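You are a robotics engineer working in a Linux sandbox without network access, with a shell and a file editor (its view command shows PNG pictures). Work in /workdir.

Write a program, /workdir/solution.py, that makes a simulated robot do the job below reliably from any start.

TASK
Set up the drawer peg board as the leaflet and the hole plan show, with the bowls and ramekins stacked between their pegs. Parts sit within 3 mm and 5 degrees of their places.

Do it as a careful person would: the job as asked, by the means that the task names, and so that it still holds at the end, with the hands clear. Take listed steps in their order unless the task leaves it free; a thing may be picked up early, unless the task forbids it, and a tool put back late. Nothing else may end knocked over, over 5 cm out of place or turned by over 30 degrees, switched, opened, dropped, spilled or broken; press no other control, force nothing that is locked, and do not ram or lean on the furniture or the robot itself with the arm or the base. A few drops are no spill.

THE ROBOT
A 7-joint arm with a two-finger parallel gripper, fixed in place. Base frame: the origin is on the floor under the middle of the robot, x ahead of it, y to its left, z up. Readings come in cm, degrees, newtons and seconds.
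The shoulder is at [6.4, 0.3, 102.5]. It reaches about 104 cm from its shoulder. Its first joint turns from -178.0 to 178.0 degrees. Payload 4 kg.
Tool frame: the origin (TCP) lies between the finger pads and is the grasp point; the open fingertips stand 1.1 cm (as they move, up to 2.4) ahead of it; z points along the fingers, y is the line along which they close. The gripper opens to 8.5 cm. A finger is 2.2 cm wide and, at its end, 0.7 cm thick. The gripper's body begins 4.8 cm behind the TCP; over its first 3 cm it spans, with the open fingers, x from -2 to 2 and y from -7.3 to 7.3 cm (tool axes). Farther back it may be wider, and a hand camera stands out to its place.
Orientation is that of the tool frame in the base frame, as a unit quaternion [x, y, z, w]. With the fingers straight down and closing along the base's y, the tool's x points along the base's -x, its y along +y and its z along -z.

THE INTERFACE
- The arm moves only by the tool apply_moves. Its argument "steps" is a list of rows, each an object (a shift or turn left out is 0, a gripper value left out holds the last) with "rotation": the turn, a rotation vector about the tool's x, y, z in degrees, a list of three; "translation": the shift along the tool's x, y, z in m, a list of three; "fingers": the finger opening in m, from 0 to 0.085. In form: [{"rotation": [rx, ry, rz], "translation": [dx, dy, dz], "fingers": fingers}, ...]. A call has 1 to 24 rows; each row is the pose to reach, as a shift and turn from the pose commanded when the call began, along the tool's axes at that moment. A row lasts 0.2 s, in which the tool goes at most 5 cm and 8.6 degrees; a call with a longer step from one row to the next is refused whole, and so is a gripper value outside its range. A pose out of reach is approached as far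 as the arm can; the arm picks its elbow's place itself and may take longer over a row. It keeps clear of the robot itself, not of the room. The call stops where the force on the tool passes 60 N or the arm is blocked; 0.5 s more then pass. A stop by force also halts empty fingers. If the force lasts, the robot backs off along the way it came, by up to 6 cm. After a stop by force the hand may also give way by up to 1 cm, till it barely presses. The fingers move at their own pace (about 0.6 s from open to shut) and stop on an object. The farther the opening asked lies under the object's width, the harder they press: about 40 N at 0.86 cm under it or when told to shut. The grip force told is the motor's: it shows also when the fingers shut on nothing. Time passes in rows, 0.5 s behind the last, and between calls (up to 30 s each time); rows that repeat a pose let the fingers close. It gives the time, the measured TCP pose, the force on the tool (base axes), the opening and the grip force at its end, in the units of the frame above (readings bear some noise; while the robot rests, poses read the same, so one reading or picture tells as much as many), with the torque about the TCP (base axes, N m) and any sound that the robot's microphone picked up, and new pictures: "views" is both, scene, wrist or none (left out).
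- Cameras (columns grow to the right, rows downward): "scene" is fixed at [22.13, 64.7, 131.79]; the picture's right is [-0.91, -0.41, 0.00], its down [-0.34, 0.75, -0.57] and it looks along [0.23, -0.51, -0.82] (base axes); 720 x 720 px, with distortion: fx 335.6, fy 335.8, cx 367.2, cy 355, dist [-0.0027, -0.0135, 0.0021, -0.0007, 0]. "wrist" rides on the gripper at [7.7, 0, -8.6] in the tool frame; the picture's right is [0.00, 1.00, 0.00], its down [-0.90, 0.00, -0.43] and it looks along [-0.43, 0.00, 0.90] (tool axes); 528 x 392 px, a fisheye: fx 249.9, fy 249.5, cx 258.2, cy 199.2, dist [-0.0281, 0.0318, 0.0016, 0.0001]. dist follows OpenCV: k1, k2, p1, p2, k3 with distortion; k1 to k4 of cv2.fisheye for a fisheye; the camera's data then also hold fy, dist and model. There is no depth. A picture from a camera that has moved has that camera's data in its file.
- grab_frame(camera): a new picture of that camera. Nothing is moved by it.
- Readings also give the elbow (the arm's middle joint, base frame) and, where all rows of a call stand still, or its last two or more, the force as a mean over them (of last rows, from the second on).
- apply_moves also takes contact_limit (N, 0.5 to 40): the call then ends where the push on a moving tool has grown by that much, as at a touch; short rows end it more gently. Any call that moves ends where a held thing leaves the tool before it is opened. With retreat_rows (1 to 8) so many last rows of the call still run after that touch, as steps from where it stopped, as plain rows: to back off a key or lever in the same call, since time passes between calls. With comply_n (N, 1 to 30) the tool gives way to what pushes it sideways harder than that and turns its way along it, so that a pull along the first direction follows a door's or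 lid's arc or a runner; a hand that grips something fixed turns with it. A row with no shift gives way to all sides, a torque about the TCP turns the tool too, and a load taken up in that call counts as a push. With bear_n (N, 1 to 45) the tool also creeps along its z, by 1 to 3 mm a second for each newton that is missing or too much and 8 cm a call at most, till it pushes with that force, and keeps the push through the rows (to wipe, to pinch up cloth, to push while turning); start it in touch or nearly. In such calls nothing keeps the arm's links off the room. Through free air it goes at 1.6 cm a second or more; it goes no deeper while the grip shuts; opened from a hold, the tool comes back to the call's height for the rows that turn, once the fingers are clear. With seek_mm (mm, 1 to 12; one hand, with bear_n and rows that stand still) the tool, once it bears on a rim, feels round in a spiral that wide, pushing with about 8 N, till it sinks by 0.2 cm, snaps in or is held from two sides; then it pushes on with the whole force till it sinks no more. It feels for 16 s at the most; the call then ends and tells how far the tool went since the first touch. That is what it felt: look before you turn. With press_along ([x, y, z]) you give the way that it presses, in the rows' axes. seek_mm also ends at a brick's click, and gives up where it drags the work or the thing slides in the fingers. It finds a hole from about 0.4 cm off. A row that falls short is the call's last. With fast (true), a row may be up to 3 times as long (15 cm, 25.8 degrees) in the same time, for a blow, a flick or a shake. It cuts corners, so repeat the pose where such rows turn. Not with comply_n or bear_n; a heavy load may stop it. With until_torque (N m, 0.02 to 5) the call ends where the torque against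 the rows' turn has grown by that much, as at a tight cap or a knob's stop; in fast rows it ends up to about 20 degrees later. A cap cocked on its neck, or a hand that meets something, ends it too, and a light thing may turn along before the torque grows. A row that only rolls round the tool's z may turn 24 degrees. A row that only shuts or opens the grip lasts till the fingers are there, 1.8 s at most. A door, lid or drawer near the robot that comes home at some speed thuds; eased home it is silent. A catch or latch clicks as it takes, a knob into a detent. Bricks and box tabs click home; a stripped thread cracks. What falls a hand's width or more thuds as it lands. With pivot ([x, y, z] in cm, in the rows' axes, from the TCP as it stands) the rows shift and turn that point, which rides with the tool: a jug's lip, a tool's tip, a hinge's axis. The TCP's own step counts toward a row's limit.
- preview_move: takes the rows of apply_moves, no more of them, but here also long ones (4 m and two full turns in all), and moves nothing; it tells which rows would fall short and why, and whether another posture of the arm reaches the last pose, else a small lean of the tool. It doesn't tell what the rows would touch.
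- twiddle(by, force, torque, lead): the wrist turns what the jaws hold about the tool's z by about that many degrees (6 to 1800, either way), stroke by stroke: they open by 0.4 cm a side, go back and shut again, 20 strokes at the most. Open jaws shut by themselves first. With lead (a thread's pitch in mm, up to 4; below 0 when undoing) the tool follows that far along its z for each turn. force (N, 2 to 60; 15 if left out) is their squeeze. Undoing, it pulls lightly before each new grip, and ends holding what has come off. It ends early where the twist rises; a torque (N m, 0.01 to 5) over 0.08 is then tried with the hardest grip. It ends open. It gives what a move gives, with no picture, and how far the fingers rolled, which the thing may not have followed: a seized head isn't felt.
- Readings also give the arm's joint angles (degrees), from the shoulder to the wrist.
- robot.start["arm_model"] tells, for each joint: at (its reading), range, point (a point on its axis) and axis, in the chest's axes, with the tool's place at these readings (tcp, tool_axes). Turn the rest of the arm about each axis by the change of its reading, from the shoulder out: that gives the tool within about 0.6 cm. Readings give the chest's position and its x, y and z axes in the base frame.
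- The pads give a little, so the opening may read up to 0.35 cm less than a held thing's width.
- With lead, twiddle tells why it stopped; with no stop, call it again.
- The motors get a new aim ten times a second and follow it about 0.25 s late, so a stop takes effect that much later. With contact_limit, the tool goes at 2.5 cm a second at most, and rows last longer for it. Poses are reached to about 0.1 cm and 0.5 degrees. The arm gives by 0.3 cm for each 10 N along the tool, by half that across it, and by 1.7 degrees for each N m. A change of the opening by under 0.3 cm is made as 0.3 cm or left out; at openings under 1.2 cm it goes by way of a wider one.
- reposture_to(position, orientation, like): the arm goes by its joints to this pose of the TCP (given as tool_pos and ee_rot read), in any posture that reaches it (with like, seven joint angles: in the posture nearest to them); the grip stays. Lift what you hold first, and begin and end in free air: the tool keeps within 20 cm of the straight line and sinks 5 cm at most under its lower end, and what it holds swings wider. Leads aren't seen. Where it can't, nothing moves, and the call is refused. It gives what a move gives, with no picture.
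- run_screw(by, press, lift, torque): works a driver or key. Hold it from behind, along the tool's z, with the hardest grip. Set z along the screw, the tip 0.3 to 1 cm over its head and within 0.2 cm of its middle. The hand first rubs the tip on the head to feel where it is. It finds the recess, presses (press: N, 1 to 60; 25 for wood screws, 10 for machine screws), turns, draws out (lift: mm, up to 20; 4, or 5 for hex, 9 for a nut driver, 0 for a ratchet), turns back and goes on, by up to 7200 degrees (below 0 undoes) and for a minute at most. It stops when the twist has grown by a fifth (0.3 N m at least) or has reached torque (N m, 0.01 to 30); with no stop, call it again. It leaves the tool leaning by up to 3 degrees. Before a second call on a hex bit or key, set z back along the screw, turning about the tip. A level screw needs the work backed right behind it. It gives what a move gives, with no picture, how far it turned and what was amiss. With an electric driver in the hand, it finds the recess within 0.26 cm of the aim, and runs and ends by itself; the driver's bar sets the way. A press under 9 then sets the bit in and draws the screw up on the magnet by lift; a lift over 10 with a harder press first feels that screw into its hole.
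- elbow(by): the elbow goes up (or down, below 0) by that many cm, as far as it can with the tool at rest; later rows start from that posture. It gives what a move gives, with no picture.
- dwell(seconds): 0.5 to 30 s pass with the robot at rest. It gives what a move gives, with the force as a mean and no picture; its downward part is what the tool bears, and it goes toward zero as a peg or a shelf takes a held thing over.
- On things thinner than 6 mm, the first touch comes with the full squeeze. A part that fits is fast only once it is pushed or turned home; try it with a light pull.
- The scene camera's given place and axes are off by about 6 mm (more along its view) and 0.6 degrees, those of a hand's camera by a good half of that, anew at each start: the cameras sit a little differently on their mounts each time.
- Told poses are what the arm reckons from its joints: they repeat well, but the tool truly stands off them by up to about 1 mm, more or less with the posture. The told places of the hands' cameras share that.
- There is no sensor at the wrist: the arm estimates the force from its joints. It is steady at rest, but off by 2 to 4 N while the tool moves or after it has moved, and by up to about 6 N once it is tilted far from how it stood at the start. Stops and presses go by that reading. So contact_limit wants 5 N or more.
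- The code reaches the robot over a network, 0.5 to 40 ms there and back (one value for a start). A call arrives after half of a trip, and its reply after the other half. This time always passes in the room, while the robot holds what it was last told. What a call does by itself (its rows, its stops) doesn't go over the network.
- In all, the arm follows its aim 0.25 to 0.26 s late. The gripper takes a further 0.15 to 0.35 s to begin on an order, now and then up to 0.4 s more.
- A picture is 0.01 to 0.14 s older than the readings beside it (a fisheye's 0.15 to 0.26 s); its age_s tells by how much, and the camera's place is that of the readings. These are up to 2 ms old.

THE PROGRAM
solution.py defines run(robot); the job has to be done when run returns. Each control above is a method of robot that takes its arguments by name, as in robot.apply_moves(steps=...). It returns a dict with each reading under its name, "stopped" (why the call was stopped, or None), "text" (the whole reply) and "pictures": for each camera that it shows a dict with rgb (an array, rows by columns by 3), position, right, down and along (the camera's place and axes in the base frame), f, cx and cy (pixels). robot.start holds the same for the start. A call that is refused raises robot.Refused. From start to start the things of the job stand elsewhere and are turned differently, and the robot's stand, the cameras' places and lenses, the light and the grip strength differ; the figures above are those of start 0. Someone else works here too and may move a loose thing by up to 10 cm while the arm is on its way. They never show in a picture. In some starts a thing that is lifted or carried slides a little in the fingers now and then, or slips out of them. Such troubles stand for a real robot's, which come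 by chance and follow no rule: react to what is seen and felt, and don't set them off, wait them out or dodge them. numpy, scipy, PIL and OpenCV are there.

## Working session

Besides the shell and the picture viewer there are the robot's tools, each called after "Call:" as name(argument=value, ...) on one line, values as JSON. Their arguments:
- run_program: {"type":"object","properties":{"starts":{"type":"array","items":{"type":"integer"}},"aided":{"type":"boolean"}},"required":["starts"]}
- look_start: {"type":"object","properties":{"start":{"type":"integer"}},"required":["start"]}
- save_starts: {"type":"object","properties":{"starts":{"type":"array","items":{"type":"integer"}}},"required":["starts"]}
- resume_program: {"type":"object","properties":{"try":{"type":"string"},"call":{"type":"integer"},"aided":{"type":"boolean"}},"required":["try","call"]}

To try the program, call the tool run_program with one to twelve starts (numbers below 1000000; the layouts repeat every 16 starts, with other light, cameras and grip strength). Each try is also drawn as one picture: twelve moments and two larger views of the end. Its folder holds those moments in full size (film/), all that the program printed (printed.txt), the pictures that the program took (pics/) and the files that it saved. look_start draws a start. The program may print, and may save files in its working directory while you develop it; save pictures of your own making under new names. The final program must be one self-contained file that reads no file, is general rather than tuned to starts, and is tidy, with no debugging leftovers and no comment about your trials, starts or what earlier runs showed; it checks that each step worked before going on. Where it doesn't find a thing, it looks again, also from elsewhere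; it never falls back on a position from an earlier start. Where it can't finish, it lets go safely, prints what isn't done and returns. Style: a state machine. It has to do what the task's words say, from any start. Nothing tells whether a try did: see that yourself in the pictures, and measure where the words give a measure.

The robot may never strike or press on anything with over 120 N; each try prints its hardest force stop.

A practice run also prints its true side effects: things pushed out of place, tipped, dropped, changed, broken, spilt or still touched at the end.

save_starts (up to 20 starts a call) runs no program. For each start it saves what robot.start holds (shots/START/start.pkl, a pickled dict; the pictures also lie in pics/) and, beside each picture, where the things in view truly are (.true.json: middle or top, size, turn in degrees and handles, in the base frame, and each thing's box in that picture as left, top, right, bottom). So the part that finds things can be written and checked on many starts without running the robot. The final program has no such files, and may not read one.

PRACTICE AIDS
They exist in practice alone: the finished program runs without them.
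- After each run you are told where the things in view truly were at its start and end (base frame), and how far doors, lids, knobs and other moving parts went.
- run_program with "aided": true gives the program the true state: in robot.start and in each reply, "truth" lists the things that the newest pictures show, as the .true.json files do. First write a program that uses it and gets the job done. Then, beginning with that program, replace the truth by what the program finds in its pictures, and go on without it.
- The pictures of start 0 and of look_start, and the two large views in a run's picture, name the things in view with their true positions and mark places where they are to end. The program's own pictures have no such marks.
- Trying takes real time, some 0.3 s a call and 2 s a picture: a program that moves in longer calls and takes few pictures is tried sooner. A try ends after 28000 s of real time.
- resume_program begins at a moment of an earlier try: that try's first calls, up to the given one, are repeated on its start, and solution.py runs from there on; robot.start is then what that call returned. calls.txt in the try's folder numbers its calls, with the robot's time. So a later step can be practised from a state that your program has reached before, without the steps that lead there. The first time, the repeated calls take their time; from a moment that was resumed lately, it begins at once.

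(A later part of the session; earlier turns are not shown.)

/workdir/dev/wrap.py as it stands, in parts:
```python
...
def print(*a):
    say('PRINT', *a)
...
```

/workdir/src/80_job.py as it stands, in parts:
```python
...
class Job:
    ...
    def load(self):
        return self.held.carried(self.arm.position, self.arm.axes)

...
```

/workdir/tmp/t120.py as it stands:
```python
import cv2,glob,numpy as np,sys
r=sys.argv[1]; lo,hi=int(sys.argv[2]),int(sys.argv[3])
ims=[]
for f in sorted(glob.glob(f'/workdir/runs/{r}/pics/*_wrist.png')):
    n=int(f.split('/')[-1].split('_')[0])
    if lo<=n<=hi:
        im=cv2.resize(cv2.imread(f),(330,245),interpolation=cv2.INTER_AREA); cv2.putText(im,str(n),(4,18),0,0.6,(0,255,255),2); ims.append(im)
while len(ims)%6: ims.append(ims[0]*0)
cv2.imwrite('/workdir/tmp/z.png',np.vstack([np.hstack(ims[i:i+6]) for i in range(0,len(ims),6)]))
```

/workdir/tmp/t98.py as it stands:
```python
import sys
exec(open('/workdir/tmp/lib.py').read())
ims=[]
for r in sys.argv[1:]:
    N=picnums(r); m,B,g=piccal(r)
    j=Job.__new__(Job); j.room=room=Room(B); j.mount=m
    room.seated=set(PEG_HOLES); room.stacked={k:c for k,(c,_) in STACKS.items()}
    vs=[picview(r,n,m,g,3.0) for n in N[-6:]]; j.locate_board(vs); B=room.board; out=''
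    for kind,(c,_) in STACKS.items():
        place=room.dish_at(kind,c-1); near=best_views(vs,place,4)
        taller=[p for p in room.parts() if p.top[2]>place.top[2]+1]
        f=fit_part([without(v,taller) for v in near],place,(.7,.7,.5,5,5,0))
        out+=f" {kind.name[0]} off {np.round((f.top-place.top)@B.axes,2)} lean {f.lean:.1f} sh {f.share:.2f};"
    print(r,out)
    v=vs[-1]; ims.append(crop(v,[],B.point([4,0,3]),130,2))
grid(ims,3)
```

Call:
run_program(starts=[411,401,402,403,404])

```text
start 411: the program ran to its end; ended at 927 s after 502 calls; force stops 0; side effects: none; picture: runs/040_start411/film.png
truly, at the start (base frame, cm): drawer peg board middle [46.6, 54.6, 74.7], turned -39.0 degrees; drawer peg middle [11.7, 59.6, 78.9], turned -42.0 degrees; drawer peg middle [14.8, 56.8, 78.9], turned -42.0 degrees; drawer peg middle [17.9, 54.0, 78.9], turned -42.0 degrees; drawer peg middle [21.0, 51.2, 78.9], turned -42.0 degrees; drawer peg middle [24.1, 48.3, 78.9], turned -42.0 degrees; drawer peg middle [27.2, 45.5, 78.9], turned -42.0 degrees; drawer peg middle [30.3, 42.7, 78.9], turned -42.0 degrees; drawer peg middle [33.4, 39.9, 78.9], turned -42.0 degrees; drawer peg middle [36.5, 37.0, 78.9], turned -42.0 degrees; drawer peg middle [39.6, 34.2, 78.9], turned -42.0 degrees; drawer peg middle [42.7, 31.4, 78.9], turned -42.0 degrees; drawer peg middle [45.9, 28.5, 78.9], turned -42.0 degrees; blue dessert bowl middle [21.9, 69.3, 76.6], turned -45.0 degrees; blue dessert bowl middle [35.0, 84.5, 76.6], turned -63.0 degrees; teal dip bowl middle [55.6, 24.4, 76.0], turned -50.0 degrees
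truly, at the end (base frame, cm): drawer peg board middle [46.6, 54.6, 74.7], turned -39.0 degrees; drawer peg middle [56.2, 47.4, 79.0], turned -151.0 degrees; drawer peg middle [56.8, 41.7, 79.0], turned -118.0 degrees; drawer peg middle [50.5, 46.7, 79.0], turned -99.0 degrees; drawer peg middle [29.3, 58.5, 79.0], turned -80.0 degrees; drawer peg middle [34.3, 64.8, 79.0], turned -106.0 degrees; drawer peg middle [51.8, 61.1, 79.0], turned -56.0 degrees; drawer peg middle [38.7, 51.0, 79.0], turned -112.0 degrees; drawer peg middle [43.7, 57.3, 79.0], turned 13.0 degrees; drawer peg middle [46.8, 54.8, 79.0], turned 78.0 degrees; drawer peg middle [53.1, 49.8, 79.0], turned 23.0 degrees; drawer peg middle [58.0, 56.1, 79.0], turned 28.0 degrees; drawer peg middle [51.2, 41.1, 79.0], turned -42.0 degrees; blue dessert bowl middle [36.5, 57.9, 78.1], turned -11.0 degrees; blue dessert bowl middle [36.5, 57.9, 79.2], turned -112.0 degrees; teal dip bowl middle [52.4, 55.5, 77.5], turned 35.0 degrees
The peg board is set up.

start 401: the program ran to its end; ended at 885 s after 479 calls; force stops 0; side effects: none; picture: runs/040_start401/film.png
truly, at the start (base frame, cm): drawer peg board middle [43.8, 36.5, 74.7], turned -47.0 degrees; drawer peg middle [19.0, 38.7, 78.9], turned -50.0 degrees; drawer peg middle [21.7, 35.5, 78.9], turned -50.0 degrees; drawer peg middle [24.4, 32.3, 78.9], turned -50.0 degrees; drawer peg middle [27.1, 29.1, 78.9], turned -50.0 degrees; drawer peg middle [29.8, 25.9, 78.9], turned -50.0 degrees; drawer peg middle [32.5, 22.6, 78.9], turned -50.0 degrees; drawer peg middle [35.2, 19.4, 78.9], turned -50.0 degrees; drawer peg middle [37.9, 16.2, 78.9], turned -50.0 degrees; drawer peg middle [40.6, 13.0,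 78.9], turned -50.0 degrees; drawer peg middle [43.3, 9.8, 78.9], turned -50.0 degrees; drawer peg middle [46.0, 6.5, 78.9], turned -50.0 degrees; drawer peg middle [48.7, 3.3, 78.9], turned -50.0 degrees; blue dessert bowl middle [18.4, 51.6, 76.6], turned -45.0 degrees; blue dessert bowl middle [29.5, 60.5, 76.6], turned -43.0 degrees; teal dip bowl middle [58.1, 13.9, 76.0], turned 128.0 degrees
truly, at the end (base frame, cm): drawer peg board middle [43.8, 36.5, 74.7], turned -47.0 degrees; drawer peg middle [27.2, 43.0, 79.0], turned -94.0 degrees; drawer peg middle [33.1, 48.5, 79.0], turned -89.0 degrees; drawer peg middle [49.9, 42.1, 79.0], turned -113.0 degrees; drawer peg middle [35.4, 34.2, 79.0], turned -122.0 degrees; drawer peg middle [41.3, 39.6, 79.0], turned 21.0 degrees; drawer peg middle [44.0, 36.7, 79.0], turned 72.0 degrees; drawer peg middle [49.4, 30.8, 79.0], turned 20.0 degrees; drawer peg middle [55.2, 36.2, 79.0], turned -5.0 degrees; drawer peg middle [46.2, 22.5, 79.0], turned -14.0 degrees; drawer peg middle [46.4, 28.1, 79.0], turned 7.0 degrees; drawer peg middle [51.9, 22.3, 79.0], turned -2.0 degrees; drawer peg middle [52.1, 27.9, 79.0], turned -87.0 degrees; blue dessert bowl middle [34.2, 41.2, 78.1], turned 86.0 degrees; blue dessert bowl middle [34.3, 41.3, 79.2], turned -117.0 degrees; teal dip bowl middle [49.6, 36.5, 77.5], turned -10.0 degrees
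The peg board is set up.

start 402: the program ran to its end; ended at 1021 s after 568 calls; force stops 0; side effects: none; picture: runs/040_start402/film.png
truly, at the start (base frame, cm): drawer peg board middle [47.7, 31.4, 74.7], turned -44.0 degrees; drawer peg middle [14.9, 36.4, 78.9], turned -42.0 degrees; drawer peg middle [18.0, 33.6, 78.9], turned -42.0 degrees; drawer peg middle [21.1, 30.7, 78.9], turned -42.0 degrees; drawer peg middle [24.2, 27.9, 78.9], turned -42.0 degrees; drawer peg middle [27.3, 25.1, 78.9], turned -42.0 degrees; drawer peg middle [30.4, 22.3, 78.9], turned -42.0 degrees; drawer peg middle [33.5, 19.4, 78.9], turned -42.0 degrees; drawer peg middle [36.6, 16.6, 78.9], turned -42.0 degrees; drawer peg middle [39.7, 13.8, 78.9], turned -42.0 degrees; drawer peg middle [42.8, 11.0, 78.9], turned -42.0 degrees; drawer peg middle [46.0, 8.1, 78.9], turned -42.0 degrees; drawer peg middle [49.1, 5.3, 78.9], turned -42.0 degrees; blue dessert bowl middle [23.3, 47.2, 76.6], turned -54.0 degrees; blue dessert bowl middle [34.2, 57.3, 76.6], turned 41.0 degrees; teal dip bowl middle [60.5, 8.8, 76.0], turned -45.0 degrees
truly, at the end (base frame, cm): drawer peg board middle [47.7, 31.4, 74.7], turned -44.0 degrees; drawer peg middle [56.6, 23.3, 79.0], turned -133.0 degrees; drawer peg middle [56.7, 17.6, 79.0], turned -126.0 degrees; drawer peg middle [36.4, 42.7, 79.0], turned -106.0 degrees; drawer peg middle [30.8, 36.9, 79.0], turned -96.0 degrees; drawer peg middle [51.0, 23.2, 79.0], turned -61.0 degrees; drawer peg middle [45.0, 34.4, 79.0], turned 21.0 degrees; drawer peg middle [39.5, 28.6, 79.0], turned 28.0 degrees; drawer peg middle [47.9, 31.6, 79.0], turned -55.0 degrees; drawer peg middle [53.7, 26.0, 79.0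], turned -4.0 degrees; drawer peg middle [53.4, 37.4, 79.0], turned 5.0 degrees; drawer peg middle [59.2, 31.8, 79.0], turned 6.0 degrees; drawer peg middle [51.1, 17.5, 79.0], turned -34.0 degrees; blue dessert bowl middle [38.0, 35.6, 78.1], turned -63.0 degrees; blue dessert bowl middle [37.9, 35.6, 79.2], turned 143.0 degrees; teal dip bowl middle [53.6, 31.8, 77.5], turned -173.0 degrees
The peg board is set up.

start 403: the program ran to its end; ended at 858 s after 484 calls; force stops 0; side effects: none; picture: runs/040_start403/film.png
truly, at the start (base frame, cm): drawer peg board middle [40.8, 48.5, 74.7], turned -52.0 degrees; drawer peg middle [9.6, 50.8, 78.9], turned -47.0 degrees; drawer peg middle [12.4, 47.7, 78.9], turned -47.0 degrees; drawer peg middle [15.3, 44.6, 78.9], turned -47.0 degrees; drawer peg middle [18.1, 41.5, 78.9], turned -47.0 degrees; drawer peg middle [21.0, 38.4, 78.9], turned -47.0 degrees; drawer peg middle [23.8, 35.3, 78.9], turned -47.0 degrees; drawer peg middle [26.7, 32.3, 78.9], turned -47.0 degrees; drawer peg middle [29.5, 29.2, 78.9], turned -47.0 degrees; drawer peg middle [32.4, 26.1, 78.9], turned -47.0 degrees; drawer peg middle [35.2, 23.0, 78.9], turned -47.0 degrees; drawer peg middle [38.1, 19.9, 78.9], turned -47.0 degrees; drawer peg middle [40.9, 16.8, 78.9], turned -47.0 degrees; blue dessert bowl middle [14.9, 62.2, 76.6], turned -45.0 degrees; blue dessert bowl middle [26.2, 77.3, 76.6], turned -35.0 degrees; teal dip bowl middle [52.2, 22.9, 76.0], turned -48.0 degrees
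truly, at the end (base frame, cm): drawer peg board middle [40.8, 48.5, 74.7], turned -52.0 degrees; drawer peg middle [48.4, 39.2, 79.0], turned -35.0 degrees; drawer peg middle [24.8, 56.3, 79.0], turned -91.0 degrees; drawer peg middle [31.1, 61.2, 79.0], turned -87.0 degrees; drawer peg middle [47.8, 33.6, 79.0], turned -83.0 degrees; drawer peg middle [32.2, 46.9, 79.0], turned -78.0 degrees; drawer peg middle [38.5, 51.8, 79.0], turned -88.0 degrees; drawer peg middle [41.0, 48.6, 79.0], turned -67.0 degrees; drawer peg middle [45.9, 42.3, 79.0], turned -106.0 degrees; drawer peg middle [47.3, 53.6, 79.0], turned 20.0 degrees; drawer peg middle [52.2, 47.3, 79.0], turned 27.0 degrees; drawer peg middle [42.1, 34.2, 79.0], turned 18.0 degrees; drawer peg middle [42.8, 39.8, 79.0], turned -21.0 degrees; blue dessert bowl middle [31.7, 54.0, 78.1], turned -44.0 degrees; blue dessert bowl middle [31.7, 53.9, 79.2], turned -102.0 degrees; teal dip bowl middle [46.7, 48.0, 77.5], turned 22.0 degrees
The peg board is set up.

start 404: the program ran to its end; ended at 855 s after 474 calls; force stops 0; side effects: none; picture: runs/040_start404/film.png
truly, at the start (base frame, cm): drawer peg board middle [41.5, 49.5, 74.7], turned -45.0 degrees; drawer peg middle [9.1, 49.7, 78.9], turned -43.0 degrees; drawer peg middle [12.2, 46.9, 78.9], turned -43.0 degrees; drawer peg middle [15.3, 44.0, 78.9], turned -43.0 degrees; drawer peg middle [18.4, 41.2, 78.9], turned -43.0 degrees; drawer peg middle [21.5, 38.3, 78.9], turned -43.0 degrees; drawer peg middle [24.6, 35.5, 78.9], turned -43.0 degrees; drawer peg middle [27.6, 32.6, 78.9], turned -43.0 degrees; drawer peg middle [30.7, 29.8, 78.9], turned -43.0 degrees; drawer peg middle [33.8, 27.0, 78.9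], turned -43.0 degrees; drawer peg middle [36.9, 24.1, 78.9], turned -43.0 degrees; drawer peg middle [40.0, 21.3, 78.9], turned -43.0 degrees; drawer peg middle [43.1, 18.4, 78.9], turned -43.0 degrees; blue dessert bowl middle [15.9, 61.6, 76.6], turned -44.0 degrees; blue dessert bowl middle [29.3, 75.1, 76.6], turned -44.0 degrees; teal dip bowl middle [52.1, 22.6, 76.0], turned -57.0 degrees
truly, at the end (base frame, cm): drawer peg board middle [41.5, 49.5, 74.7], turned -45.0 degrees; drawer peg middle [50.1, 41.1, 79.0], turned -25.0 degrees; drawer peg middle [30.4, 61.0, 79.0], turned -81.0 degrees; drawer peg middle [24.7, 55.3, 79.0], turned -76.0 degrees; drawer peg middle [50.1, 35.5, 79.0], turned -71.0 degrees; drawer peg middle [38.9, 52.5, 79.0], turned -82.0 degrees; drawer peg middle [33.2, 46.9, 79.0], turned -106.0 degrees; drawer peg middle [41.7, 49.7, 79.0], turned -55.0 degrees; drawer peg middle [47.3, 55.3, 79.0], turned -34.0 degrees; drawer peg middle [47.3, 44.0, 79.0], turned 17.0 degrees; drawer peg middle [53.0, 49.6, 79.0], turned 23.0 degrees; drawer peg middle [44.5, 35.5, 79.0], turned 29.0 degrees; drawer peg middle [44.5, 41.2, 79.0], turned -25.0 degrees; blue dessert bowl middle [31.9, 53.9, 78.1], turned -34.0 degrees; blue dessert bowl middle [31.9, 53.8, 79.2], turned -103.0 degrees; teal dip bowl middle [47.4, 49.7, 77.5], turned 21.0 degrees
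The peg board is set up.
```

```bash
cd /workdir; python3 tmp/t98.py 040_start411 040_start401 040_start402 040_start403 040_start404
```

```text
cal misfit 0.15894907690481547
040_start411  b off [ 0.03  0.02 -0.01] lean 0.3 sh 1.00; t off [ 0.04 -0.12  0.04] lean 0.7 sh 1.00; r off [-0.04 -0.04 -0.04] lean 1.1 sh 0.82;
cal misfit 0.21862562903472185
040_start401  b off [ 0.04 -0.   -0.01] lean 0.7 sh 1.00; t off [ 0.09 -0.13  0.03] lean 1.6 sh 1.00; r off [-0.01  0.    0.05] lean 1.0 sh 0.84;
cal misfit 0.19651426457642177
040_start402  b off [-0.    0.01 -0.02] lean 0.5 sh 1.00; t off [ 0.01 -0.02  0.07] lean 0.6 sh 1.00; r off [ 0.05 -0.02 -0.01] lean 1.2 sh 0.84;
cal misfit 0.217191327167825
040_start403  b off [ 0.05 -0.01 -0.04] lean 0.4 sh 1.00; t off [0.01 0.04 0.05] lean 0.6 sh 1.00; r off [ 0.01  0.03 -0.01] lean 1.0 sh 0.79;
cal misfit 0.2594476290289407
040_start404  b off [ 0.13 -0.01  0.01] lean 0.5 sh 1.00; t off [ 0.01 -0.04  0.06] lean 0.7 sh 0.98; r off [ 0.05  0.02 -0.06] lean 1.8 sh 0.92;
```

View /workdir/tmp/z.png

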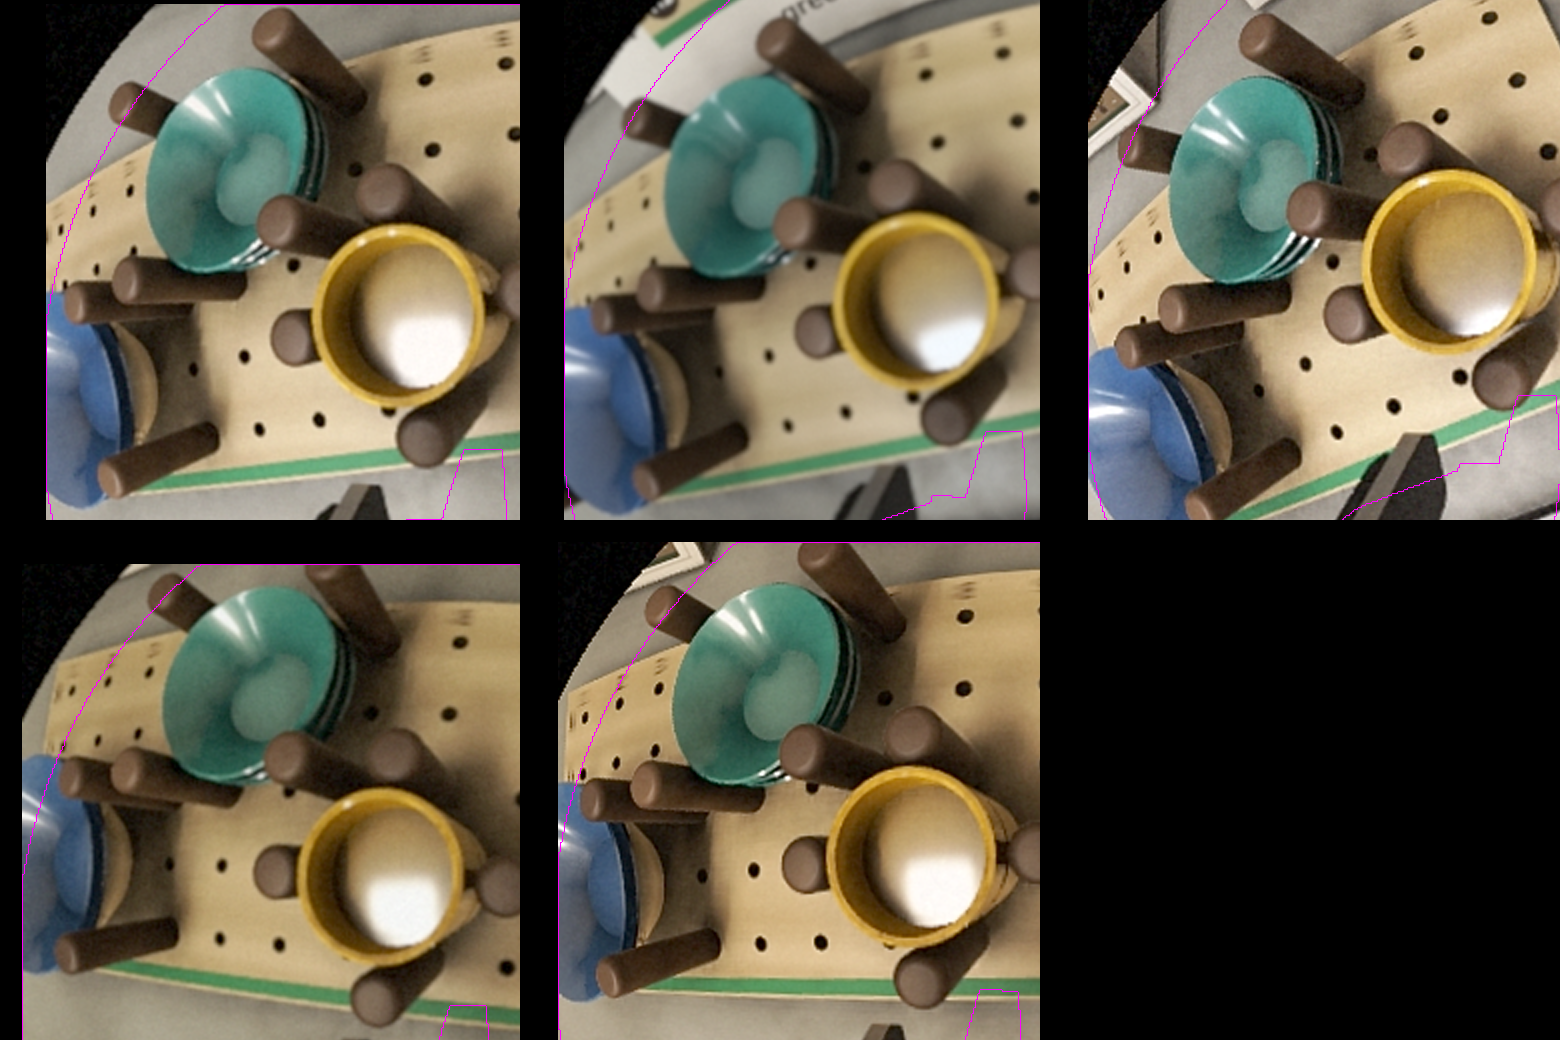

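```bash
cd /workdir; cat > tmp/t125.py <<'E'
# list runs of survey pictures (long gaps in computing) and picture counts
import sys,glob,json,numpy as np
for r in sys.argv[1:]:
    fs=sorted(glob.glob(f'/workdir/runs/{r}/pics/*_wrist.json'),key=lambda f:int(f.split('/')[-1].split('_')[0]))
    z=[(int(f.split('/')[-1].split('_')[0]),json.load(open(f))['position'][2]) for f in fs]
    high=[n for n,h in z if h>106]
    groups=[]; 
    for n in high:
        if groups and n-groups[-1][-1]<=4: groups[-1].append(n)
        else: groups.append([n])
    print(r,len(fs),'pictures; runs of high views:',[(g[0],g[-1],len(g)) for g in groups if len(g)>=6],'last',z[-1][0])
E
python3 tmp/t125.py 040_start411 040_start401 040_start402 040_start403 040_start404 039_start406 039_start407 039_start408 039_start412
```

```text
040_start411 140 pictures; runs of high views: [(13, 39, 14)] last 553
040_start401 137 pictures; runs of high views: [(13, 39, 14)] last 528
040_start402 159 pictures; runs of high views: [(13, 39, 14)] last 622
040_start403 133 pictures; runs of high views: [(13, 39, 14)] last 534
040_start404 133 pictures; runs of high views: [(13, 39, 14)] last 523
039_start406 134 pictures; runs of high views: [(13, 39, 14)] last 547
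039_start407 133 pictures; runs of high views: [(14, 40, 14)] last 527
039_start408 134 pictures; runs of high views: [(13, 39, 14)] last 542
039_start412 133 pictures; runs of high views: [(13, 39, 14)] last 551
```

View /workdir/runs/040_start402/film.png

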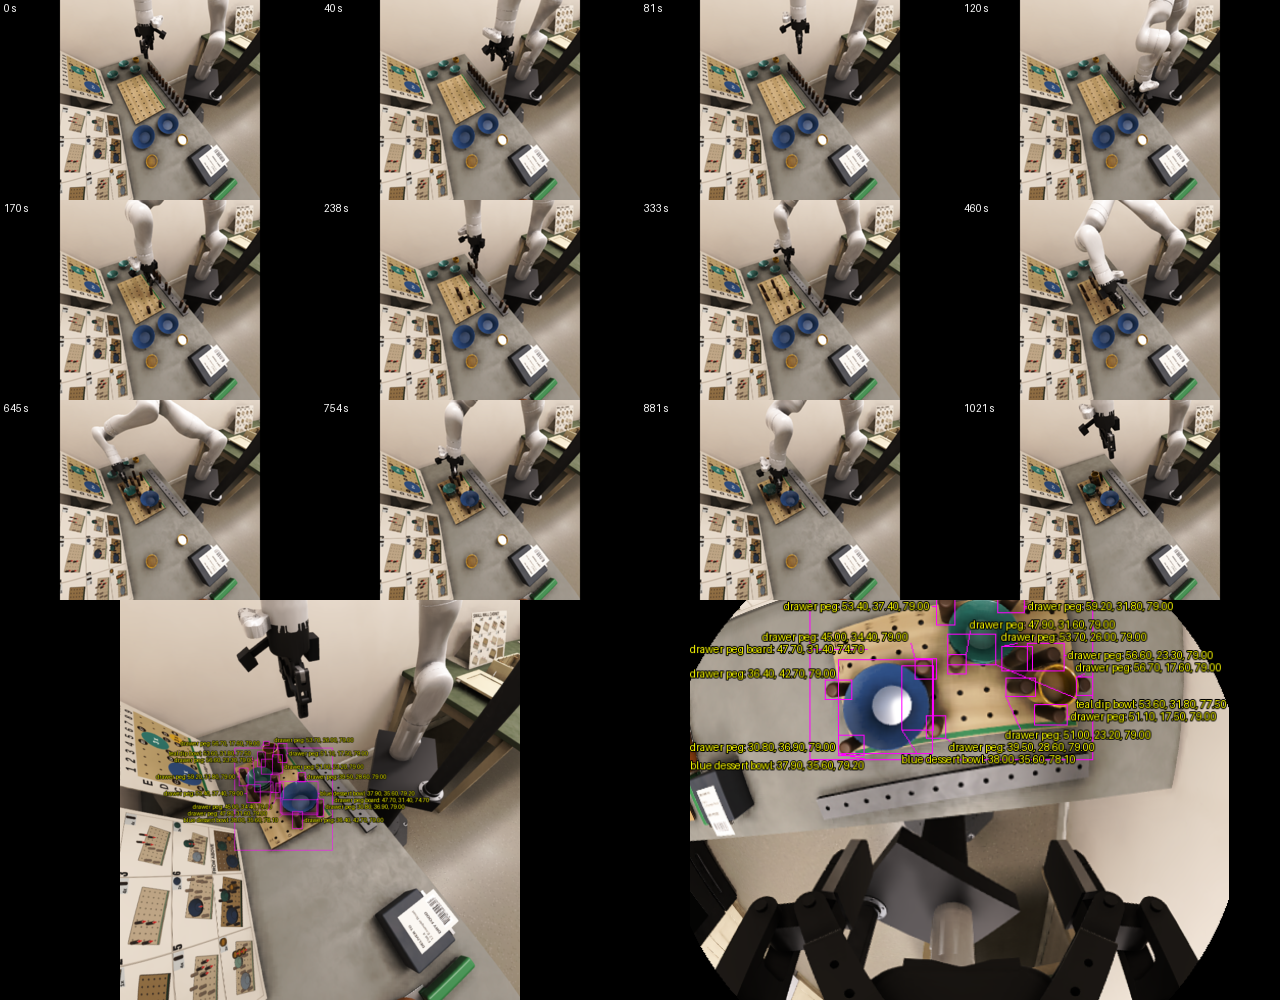

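```bash
cd /workdir; python3 tmp/t120.py 040_start402 330 585
```

```text
(no output)
```

View /workdir/tmp/z.png

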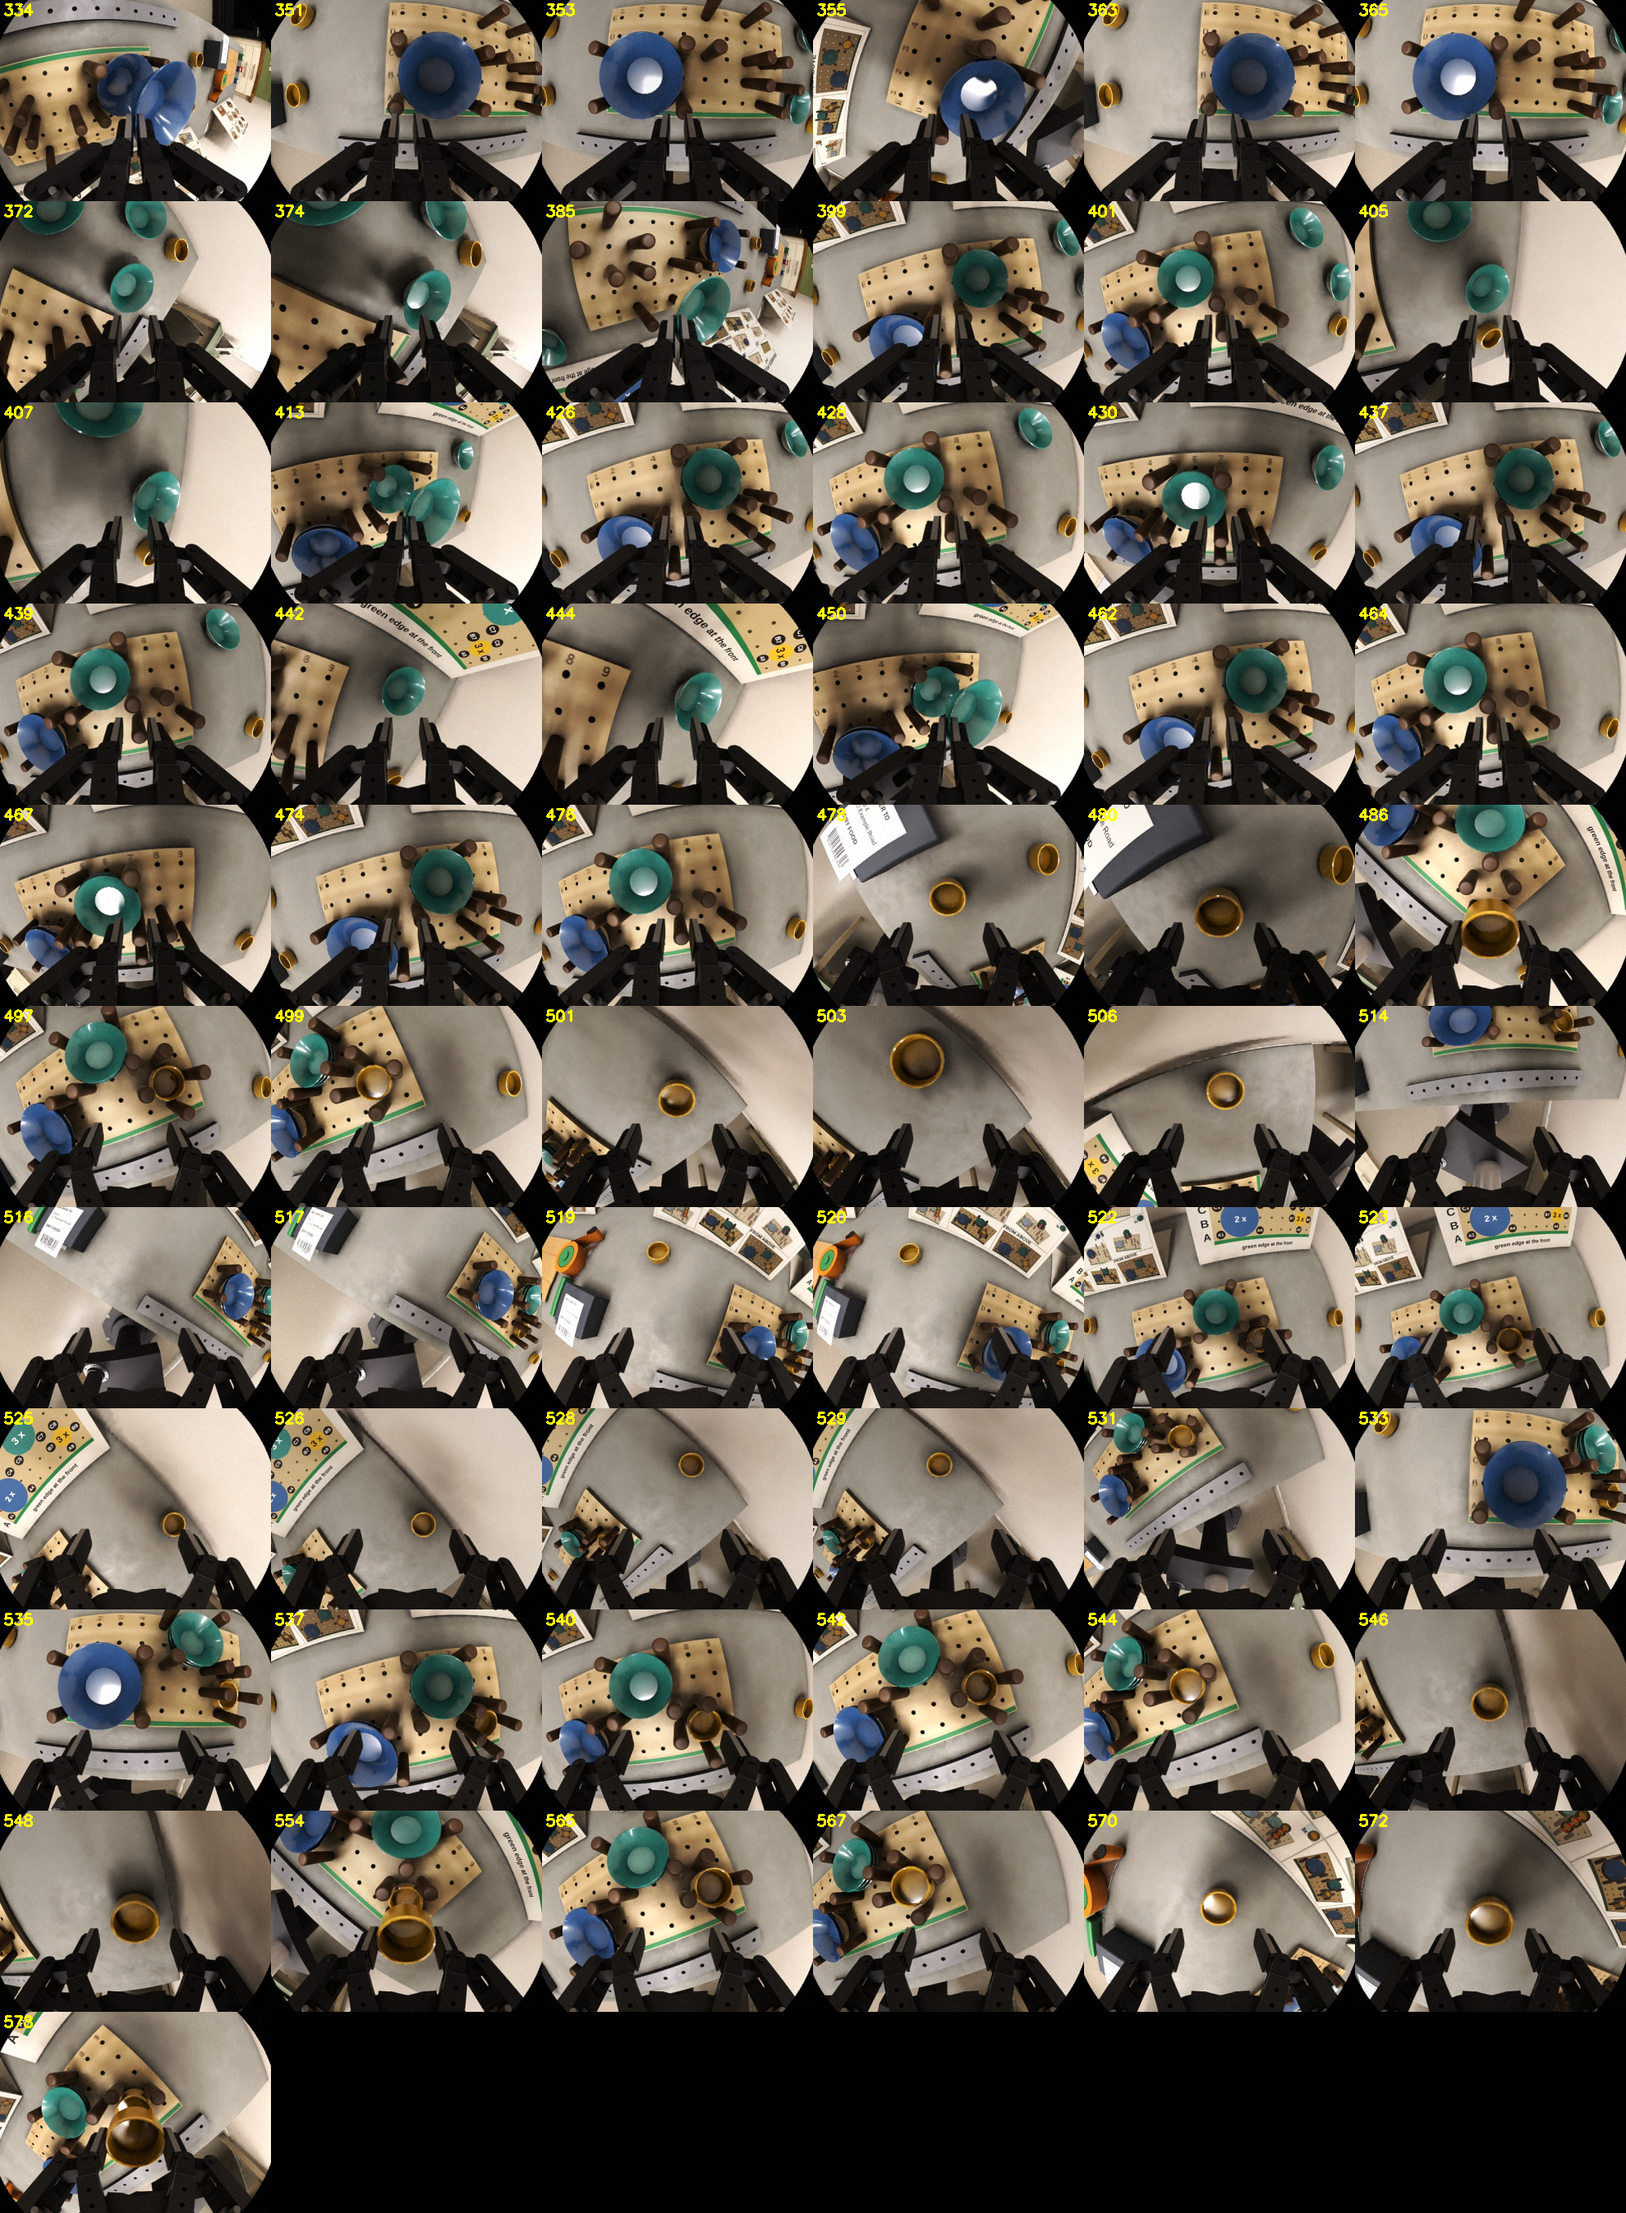

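```bash
cd /workdir; python3 - <<'E'
import json,glob,numpy as np
r='040_start402'
C=np.array([[0,1,0],[-.9026,0,-.4305],[-.4305,0,.9026]]).T
for n in (497,499,501,503,506,514,516,546,548,554):
    p=json.load(open(f'runs/{r}/pics/{n:03d}_wrist.json')); A=np.array([p['right'],p['down'],p['along']]).T; R=A@C.T
    print(n,'cam',p['position'],'tcp',np.round(np.array(p['position'])-R@[7.7,0,-8.6],1),'z',np.round(R[:,2],2),'x',np.round(R[:,0],2))
E
awk 'NR>=440 && NR<=480' runs/040_start402/calls.txt; ls runs/040_start402/pics | sort -n | awk -F_ '$1>=499 && $1<=516' | tr '\n' ' '; ls runs/040_start402/film
```

```text
497 cam [51.8, 24.9, 98.01] tcp [47.  22.8 87.7] z [ 0.24  0.1  -0.97] x [0.89 0.38 0.26]
499 cam [55.79, 15.7, 98.01] tcp [51.  13.6 87.7] z [ 0.24  0.1  -0.97] x [0.89 0.38 0.26]
501 cam [73.69, -5.29, 95.1] tcp [66.  -4.8 86.5] z [ 0. -0. -1.] x [ 1.   -0.07  0.  ]
503 cam [73.71, -5.35, 89.87] tcp [66.  -4.8 81.3] z [ 0. -0. -1.] x [ 1.   -0.07  0.  ]
506 cam [76.03, -5.88, 95.14] tcp [72.4  0.2 86.1] z [ 0.03 -0.06 -1.  ] x [ 0.51 -0.86  0.07]
514 cam [36.67, 27.06, 105.57] tcp [30.9 21.9 97. ] z [-0. -0. -1.] x [ 0.75  0.67 -0.  ]
516 cam [13.3, 44.78, 105.56] tcp [12.  38.9 95.7] z [ 0.04  0.17 -0.98] x [0.21 0.96 0.18]
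546 cam [79.3, 1.59, 95.15] tcp [72.6 -2.1 86.5] z [ 0.01  0.   -1.  ] x [0.88 0.48 0.01]
548 cam [79.27, 1.55, 89.83] tcp [72.5 -2.1 81.2] z [ 0.01  0.   -1.  ] x [0.88 0.48 0.01]
554 cam [53.6, 27.97, 98.13] tcp [53.7 20.3 89.5] z [ 0.    0.01 -1.  ] x [-0.02  1.    0.01]
440 804.1 s apply_moves
441 805.8 s apply_moves
442 807.4 s apply_moves
443 808.7 s apply_moves
444 808.8 s preview_move
445 812.3 s apply_moves
446 812.4 s preview_move
447 814.5 s apply_moves
448 815.5 s preview_move
449 818.3 s apply_moves
450 821.3 s apply_moves
451 822.9 s apply_moves
452 824.5 s apply_moves
453 825.2 s preview_move
454 828.3 s apply_moves
455 830.2 s apply_moves
456 831.5 s apply_moves
457 831.6 s preview_move
458 835.9 s apply_moves
459 837.0 s reposture_to
460 837.1 s preview_move
461 839.4 s apply_moves
462 839.5 s preview_move
463 842.5 s apply_moves
464 844.5 s apply_moves
465 844.8 s preview_move
466 847.1 s apply_moves
467 849.1 s apply_moves
468 849.4 s preview_move
469 852.3 s apply_moves
470 854.3 s apply_moves
471 854.5 s preview_move
472 857.5 s apply_moves
473 859.5 s apply_moves
474 859.8 s preview_move
475 861.9 s apply_moves
476 863.9 s apply_moves
477 864.2 s preview_move
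478 866.9 s apply_moves
479 873.4 s preview_move
480 876.5 s apply_moves
499_wrist.json 499_wrist.png 501_wrist.json 501_wrist.png 503_wrist.json 503_wrist.png 506_wrist.json 506_wrist.png 514_wrist.json 514_wrist.png 516_wrist.json 516_wrist.png 00_0s.png
01_40s.png
02_81s.png
03_120s.png
04_170s.png
05_238s.png
06_333s.png
07_460s.png
08_645s.png
09_754s.png
10_881s.png
11_1021s.png
```

```bash
cd /workdir; cat src/60_room.py; cat src/25_hand.py; cat src/45_stereo.py
```

```text
# The plan, and what is on the table

PEG_HOLES = "A1 C1 A4 C4 C5 C7 E5 E7 A8 B7 B9 C8".split()
STACKS = {BLUE: (2, (-10.0, -4.0)), TEAL: (3, (4.0, 4.0)), RAMEKIN: (3, (12.0, -4.0))}
BOARD_THICKNESS = 1.5


def ground_gap(height):
    """A height over flat ground, which is well known and so counts as a little more."""
    return height + np.clip(2 * height, 0.0, 0.5)


class Slab(NamedTuple):
    """A flat block on the table, by the middle of its top."""
    centre: np.ndarray
    axes: np.ndarray
    half_size: tuple

    def beside(self, points):
        """How far the points are outside its plan; below zero inside."""
        return (np.abs((points - self.centre) @ self.axes[:, :2]) - self.half_size).max(-1)

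    def distance(self, points):
        return np.maximum(self.beside(points), points[..., 2] - self.centre[2])

    def gap(self, points):
        return np.maximum(self.beside(points), ground_gap(points[..., 2] - self.centre[2])).min()


class Room:
    """What is known of the table: the board, the parts on it and beside it, the rack, and all else."""

    def __init__(self, board):
        self.board = board
        self.seated = set()
        self.stacked = dict.fromkeys(STACKS, 0)
        self.loose = []
        self.rack = self.clutter = self.ground = self.airspace = self.backdrop = None
        self.raster = plane_points(board.point([0, -3, 0.25]), np.eye(3), (58, 58), 3)
        self.rack_holes, self.phantoms = [], []

    @property
    def table(self):
        return self.board.centre[2] - BOARD_THICKNESS

    def plate(self):
        return Slab(self.board.point([0, -0.25, 0]), self.board.axes, (18.5, 10.75))

    def slabs(self):
        return [self.plate()] + ([self.rack] if self.rack else [])

    def on_board(self, part):
        return self.plate().beside(part.middle) < 0

    def peg_at(self, hole):
        return Part(PEG, self.board.hole(hole) + PEG.height * UP)

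    def dish_at(self, kind, level):
        return Part(kind, self.board.point([*STACKS[kind][1], kind.height + level * kind.step]))

    def parts(self):
        return ([self.peg_at(hole) for hole in self.seated] + self.loose
                + [self.dish_at(kind, level) for kind, count in self.stacked.items() for level in range(count)])

    def ceiling(self):
        """The height above which the way is free."""
        return max([self.board.centre[2] + PEG.height] + [part.surface()[:, 2].max() for part in self.parts()])

    def missing(self):
        """What is still to do, in the leaflet's order: the kind, and its hole or its level in the stack."""
        return ([(PEG, hole) for hole in PEG_HOLES if hole not in self.seated]
                + [(kind, level) for kind, (count, _) in STACKS.items() for level in range(self.stacked[kind], count)])

    def place_of(self, kind, slot):
        return self.peg_at(slot) if kind is PEG else self.dish_at(kind, slot)

    def lost_pegs(self):
        return len(PEG_HOLES) - sum(part.kind is PEG for part in self.parts())

    def note_pegs(self, found):
        """Takes in pegs that were lost. One that stands properly in its hole is seated after all."""
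        for peg in found[:self.lost_pegs()]:
            holes = {hole for hole in PEG_HOLES if np.linalg.norm(peg.top - self.peg_at(hole).top) < 0.35}
            self.seated |= holes
            self.loose += [] if holes else [peg]

    def clutter_gap(self, points):
        """The least gap between these points and the things that are no part of the job, up to 6 cm."""
        return 6.0 if self.clutter is None else min(6.0, self.clutter.query(points, distance_upper_bound=6)[0].min())

    def clearance(self, points, ignored=()):
        """The least gap between these points and anything known."""
        points = points[points[:, 2] < self.table + 30]
        if not len(points):
            return 9.0
        gaps = [ground_gap(points[:, 2].min() - self.table)] + [slab.gap(points) for slab in self.slabs()]
        gaps.append(self.clutter_gap(points) - 1.0)
        low = points[points[:, 2] < self.board.centre[2] + 13]
        for part in self.parts() if len(low) else ():
            near = low[np.abs(low[:, :2] - part.middle[:2]).max(1) < 9]
            if len(near) and not any(part is other or np.allclose(part.top, other.top) for other in ignored):
                gaps.append(part.distance(near).min())
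        return float(min(gaps))

    def note_rack(self, pegs):
        tops = np.array([peg.top for peg in pegs])
        axes = turn("z", heading(np.linalg.svd(tops - tops.mean(0))[2][0]))
        along = (tops - tops.mean(0)) @ axes[:, 0]
        centre = tops.mean(0) + axes[:, 0] * (along.max() + along.min()) / 2 - PEG.height * UP
        self.rack = Slab(centre, axes, (np.ptp(along) / 2 + 2.5, 2.2))
        self.rack_holes = [peg.foot for peg in pegs]

    def note_clutter(self, points):
        """Keeps those raised points that belong to no known part, with all that lies below them."""
        for slab in self.slabs():
            points = points[slab.beside(points) > 2.0]
        for part in self.parts():
            margin = np.where(points[:, 2] < self.table + 5.0, 2.5, 1.0)
            points = points[np.hypot(*(points - part.middle)[:, :2].T) > part.kind.radius + margin]
        points = points[cKDTree(points).query_ball_point(points, 2.5, return_length=True) >= 3]
        columns = np.concatenate([points - drop * UP for drop in (0, 2, 4, 6)])
        self.clutter = cKDTree(columns[columns[:, 2] > self.table + 0.5]) if len(points) else None

    def note_bounds(self, shoulder):
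        """The table is known as far as things stand on it; beyond them there may be its edge, or a wall."""
        points = [part.middle[:2] for part in self.loose]
        points += [(slab.centre + slab.axes @ [a * slab.half_size[0], b * slab.half_size[1], 0])[:2]
                   for slab in self.slabs() for a in (-1, 1) for b in (-1, 1)]
        self.ground, self.airspace = ConvexHull(points), ConvexHull(points + [shoulder[:2]])

    def free_spots(self, radius, flare, reserved):
        """Spots on the table or the board with this much room round them, the roomiest first; some places are reserved.

        The outer `flare` of that room may lie over the edge of the board or the rack.
        """
        spots = plane_points(self.board.centre, self.board.axes, (45, 30), 1).reshape(-1, 3)
        spots = spots[beyond(self.ground, spots) < 0]
        plate = self.plate().beside(spots)
        spots[plate > 0, 2] = self.table
        room = [np.abs(plate) + flare] + [slab.beside(spots) + flare for slab in self.slabs()[1:]]
        room += [part.distance(spots * [1, 1, 0] + part.top[2] * UP) for part in self.parts() + reserved]
        if self.clutter is not None:
            room.append(self.clutter.query(spots + 2 * UP)[0] - 2.0)
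        room, chosen = np.min(room, axis=0), []
        while len(chosen) < 40 and room.max() > radius:
            chosen.append(spots[room.argmax()])
            room[np.linalg.norm(spots - chosen[-1], axis=1) < 2.4] = 0.0
        return chosen

    def covering(self, parts):
        """Loose dishes under whose rims a peg among these parts is lying."""
        pegs = [part.surface() for part in parts if part.kind is PEG and part.lean > 45]
        return [dish for dish in self.loose if dish.kind is not PEG
                and any(np.hypot(*(peg - dish.top)[:, :2].T).min() < dish.kind.radius for peg in pegs)]


# The shape of the hand

WIDE = 8.5


def fingertip_reach(opening):
    """How far the fingertips stand ahead of the TCP; they swing forward as they close."""
    return np.sqrt(5.75 ** 2 - (opening / 2 - 0.57) ** 2) - 3.3


def finger_parts(opening):
    """The fingers as prisms along the tool's x: (half width, corners in y and z)."""
    y, z = opening / 2, fingertip_reach(opening)
    driver = np.array([5.5, -6.35]) + opening / 8.5 * np.array([0.7, -2.35])
    one = [(1.1, [(y, z), (y + 0.8, z), (y + 0.8, z - 3.75), (y, z - 3.75)]),
           (1.4, [(y, z - 3.6), (y + 1.3, z - 3.3), (y + 3.1, z - 4.7), (y + 3.1, z - 5.7), (y + 0.2, z - 5.7)]),
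           (1.95, [(y + 0.05, z - 3.9), (y + 1.2, z - 3.9), (2.0, -8.6), (0.6, -8.6)]),
           (1.4, [(y + 3.1, z - 4.7), driver + [1.0, 0.6], driver + [1.0, -0.7], (2.5, -9.9), (2.0, -8.6),
                  (y + 1.2, z - 3.9)])]
    return [(half, np.array(corners) * [side, 1]) for half, corners in one for side in (-1, 1)]


def prism_points(half, corners, spacing):
    """Points along all edges of a prism."""
    ring = np.concatenate([np.linspace(a, b, int(np.linalg.norm(b - a) / spacing) + 2)[:-1]
                           for a, b in zip(corners, np.roll(corners, -1, 0))])
    return np.concatenate([np.column_stack([np.full(len(ring), x), ring]) for x in (-half, 0.0, half)])


def mask_hand(view, position, axes, opening):
    """Strikes the hand and the fisheye's black corners from the view's clear sight."""
    rows, columns = np.indices(view.clear.shape)
    view.clear = (np.hypot(columns - view.middle[0], rows - view.middle[1]) < 262).astype(np.uint8)
    hidden = np.zeros_like(view.clear)
    palm = (2.0, np.array([(-3.6, -5.9), (3.6, -5.9), (3.6, -9.5), (-3.6, -9.5)]))
    for half, corners in finger_parts(opening) + [palm]:
        pixels = view.project(position + prism_points(half, corners, 1.0) @ axes.T)
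        cv2.fillConvexPoly(hidden, cv2.convexHull(np.round(pixels).astype(np.int32)), 1)
    view.clear[cv2.dilate(hidden, np.ones((3, 3), np.uint8)) > 0] = 0
    return view


@lru_cache(maxsize=None)
def hand_points(opening, camera):
    """Points all over the fingers, the hand and its camera, in the tool's frame."""
    def block(low, high):
        return np.stack(np.meshgrid(*np.linspace(low, high, 4).T), -1).reshape(-1, 3)

    fingers = [prism_points(half, corners, 0.8) for half, corners in finger_parts(opening)]
    body = [(3.75 if depth < 15 else 4.7) * circle(UP, 18) - depth * UP for depth in np.arange(7.0, 34.0, 2.0)]
    fittings = [block(np.add(camera, [-1.7, -1.6, -2.4]), np.add(camera, [2.2, 1.6, 1.2])),
                block([3.5, -1.2, -12.0], [camera[0], 1.2, -9.5]), block([-5.6, -2.5, -13.0], [-3.0, 2.5, -8.8]),
                block([3.0, -4.5, -20.0], [8.0, 4.5, -15.0])]
    return np.concatenate(fingers + body + fittings)


def raised_points(left, right, table, lowest=2.0):
    """Points of whatever stands up from the table, from two views taken side by side at one height."""
    per_cm, spare, depth = 4, 8, 64
    base = right.place - left.place
    axes = turn("z", heading(base))
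    middle = np.array([*left.place[:2], table]) + 20 * axes[:, 1]
    points = plane_points(middle, axes, (70, 50), per_cm)
    images, sights = zip(*(view.at(cv2.cvtColor(view.rgb, cv2.COLOR_RGB2GRAY), points) for view in (left, right)))
    matcher = cv2.StereoSGBM_create(-spare, depth, 7, 400, 3000, disp12MaxDiff=1, uniquenessRatio=15,
                                    speckleWindowSize=150, speckleRange=1, mode=cv2.STEREO_SGBM_MODE_HH)
    shift = matcher.compute(*(image.astype(np.uint8) for image in images)) / 16.0
    rows, columns = np.indices(shift.shape)
    partner = rows, np.clip(columns - np.round(shift).astype(int), 0, columns.max())
    sights = [cv2.erode(sight.astype(np.uint8), np.ones((9, 9), np.uint8)) > 0 for sight in sights]
    a, b = (cv2.Sobel(image, -1, 1, 0) / 8 for image in (images[0], images[1][partner]))
    power = cv2.blur(a * a + b * b, (7, 7))
    sure = sights[0] & sights[1][partner] & (np.abs(a) > 3) & (2 * cv2.blur(a * b, (7, 7)) > 0.85 * power) & (shift > 0)
    part = shift[sure] / (shift[sure] + per_cm * np.linalg.norm(base))
    found = points[sure] + part[:, None] * (left.place - points[sure])
    _, cell, counts = np.unique(np.round(found / 1.5), axis=0, return_inverse=True, return_counts=True)
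    found = (np.column_stack([np.bincount(cell.ravel(), found[:, k]) for k in range(3)]) / counts[:, None])[counts >= 6]
    return found[found[:, 2] > table + lowest]
```

```bash
cd /workdir; python3 - <<'E'
import cv2,numpy as np
r='runs/040_start402/pics/'
ims=[cv2.imread(r+f'{n}_wrist.png') for n in (501,506,526,528,546,548)]
ims=[cv2.resize(i,None,fx=1.2,fy=1.2) for i in ims]
cv2.imwrite('tmp/z.png',np.vstack([np.hstack(ims[:3]),np.hstack(ims[3:])]))
E
```

```text
(no output)
```

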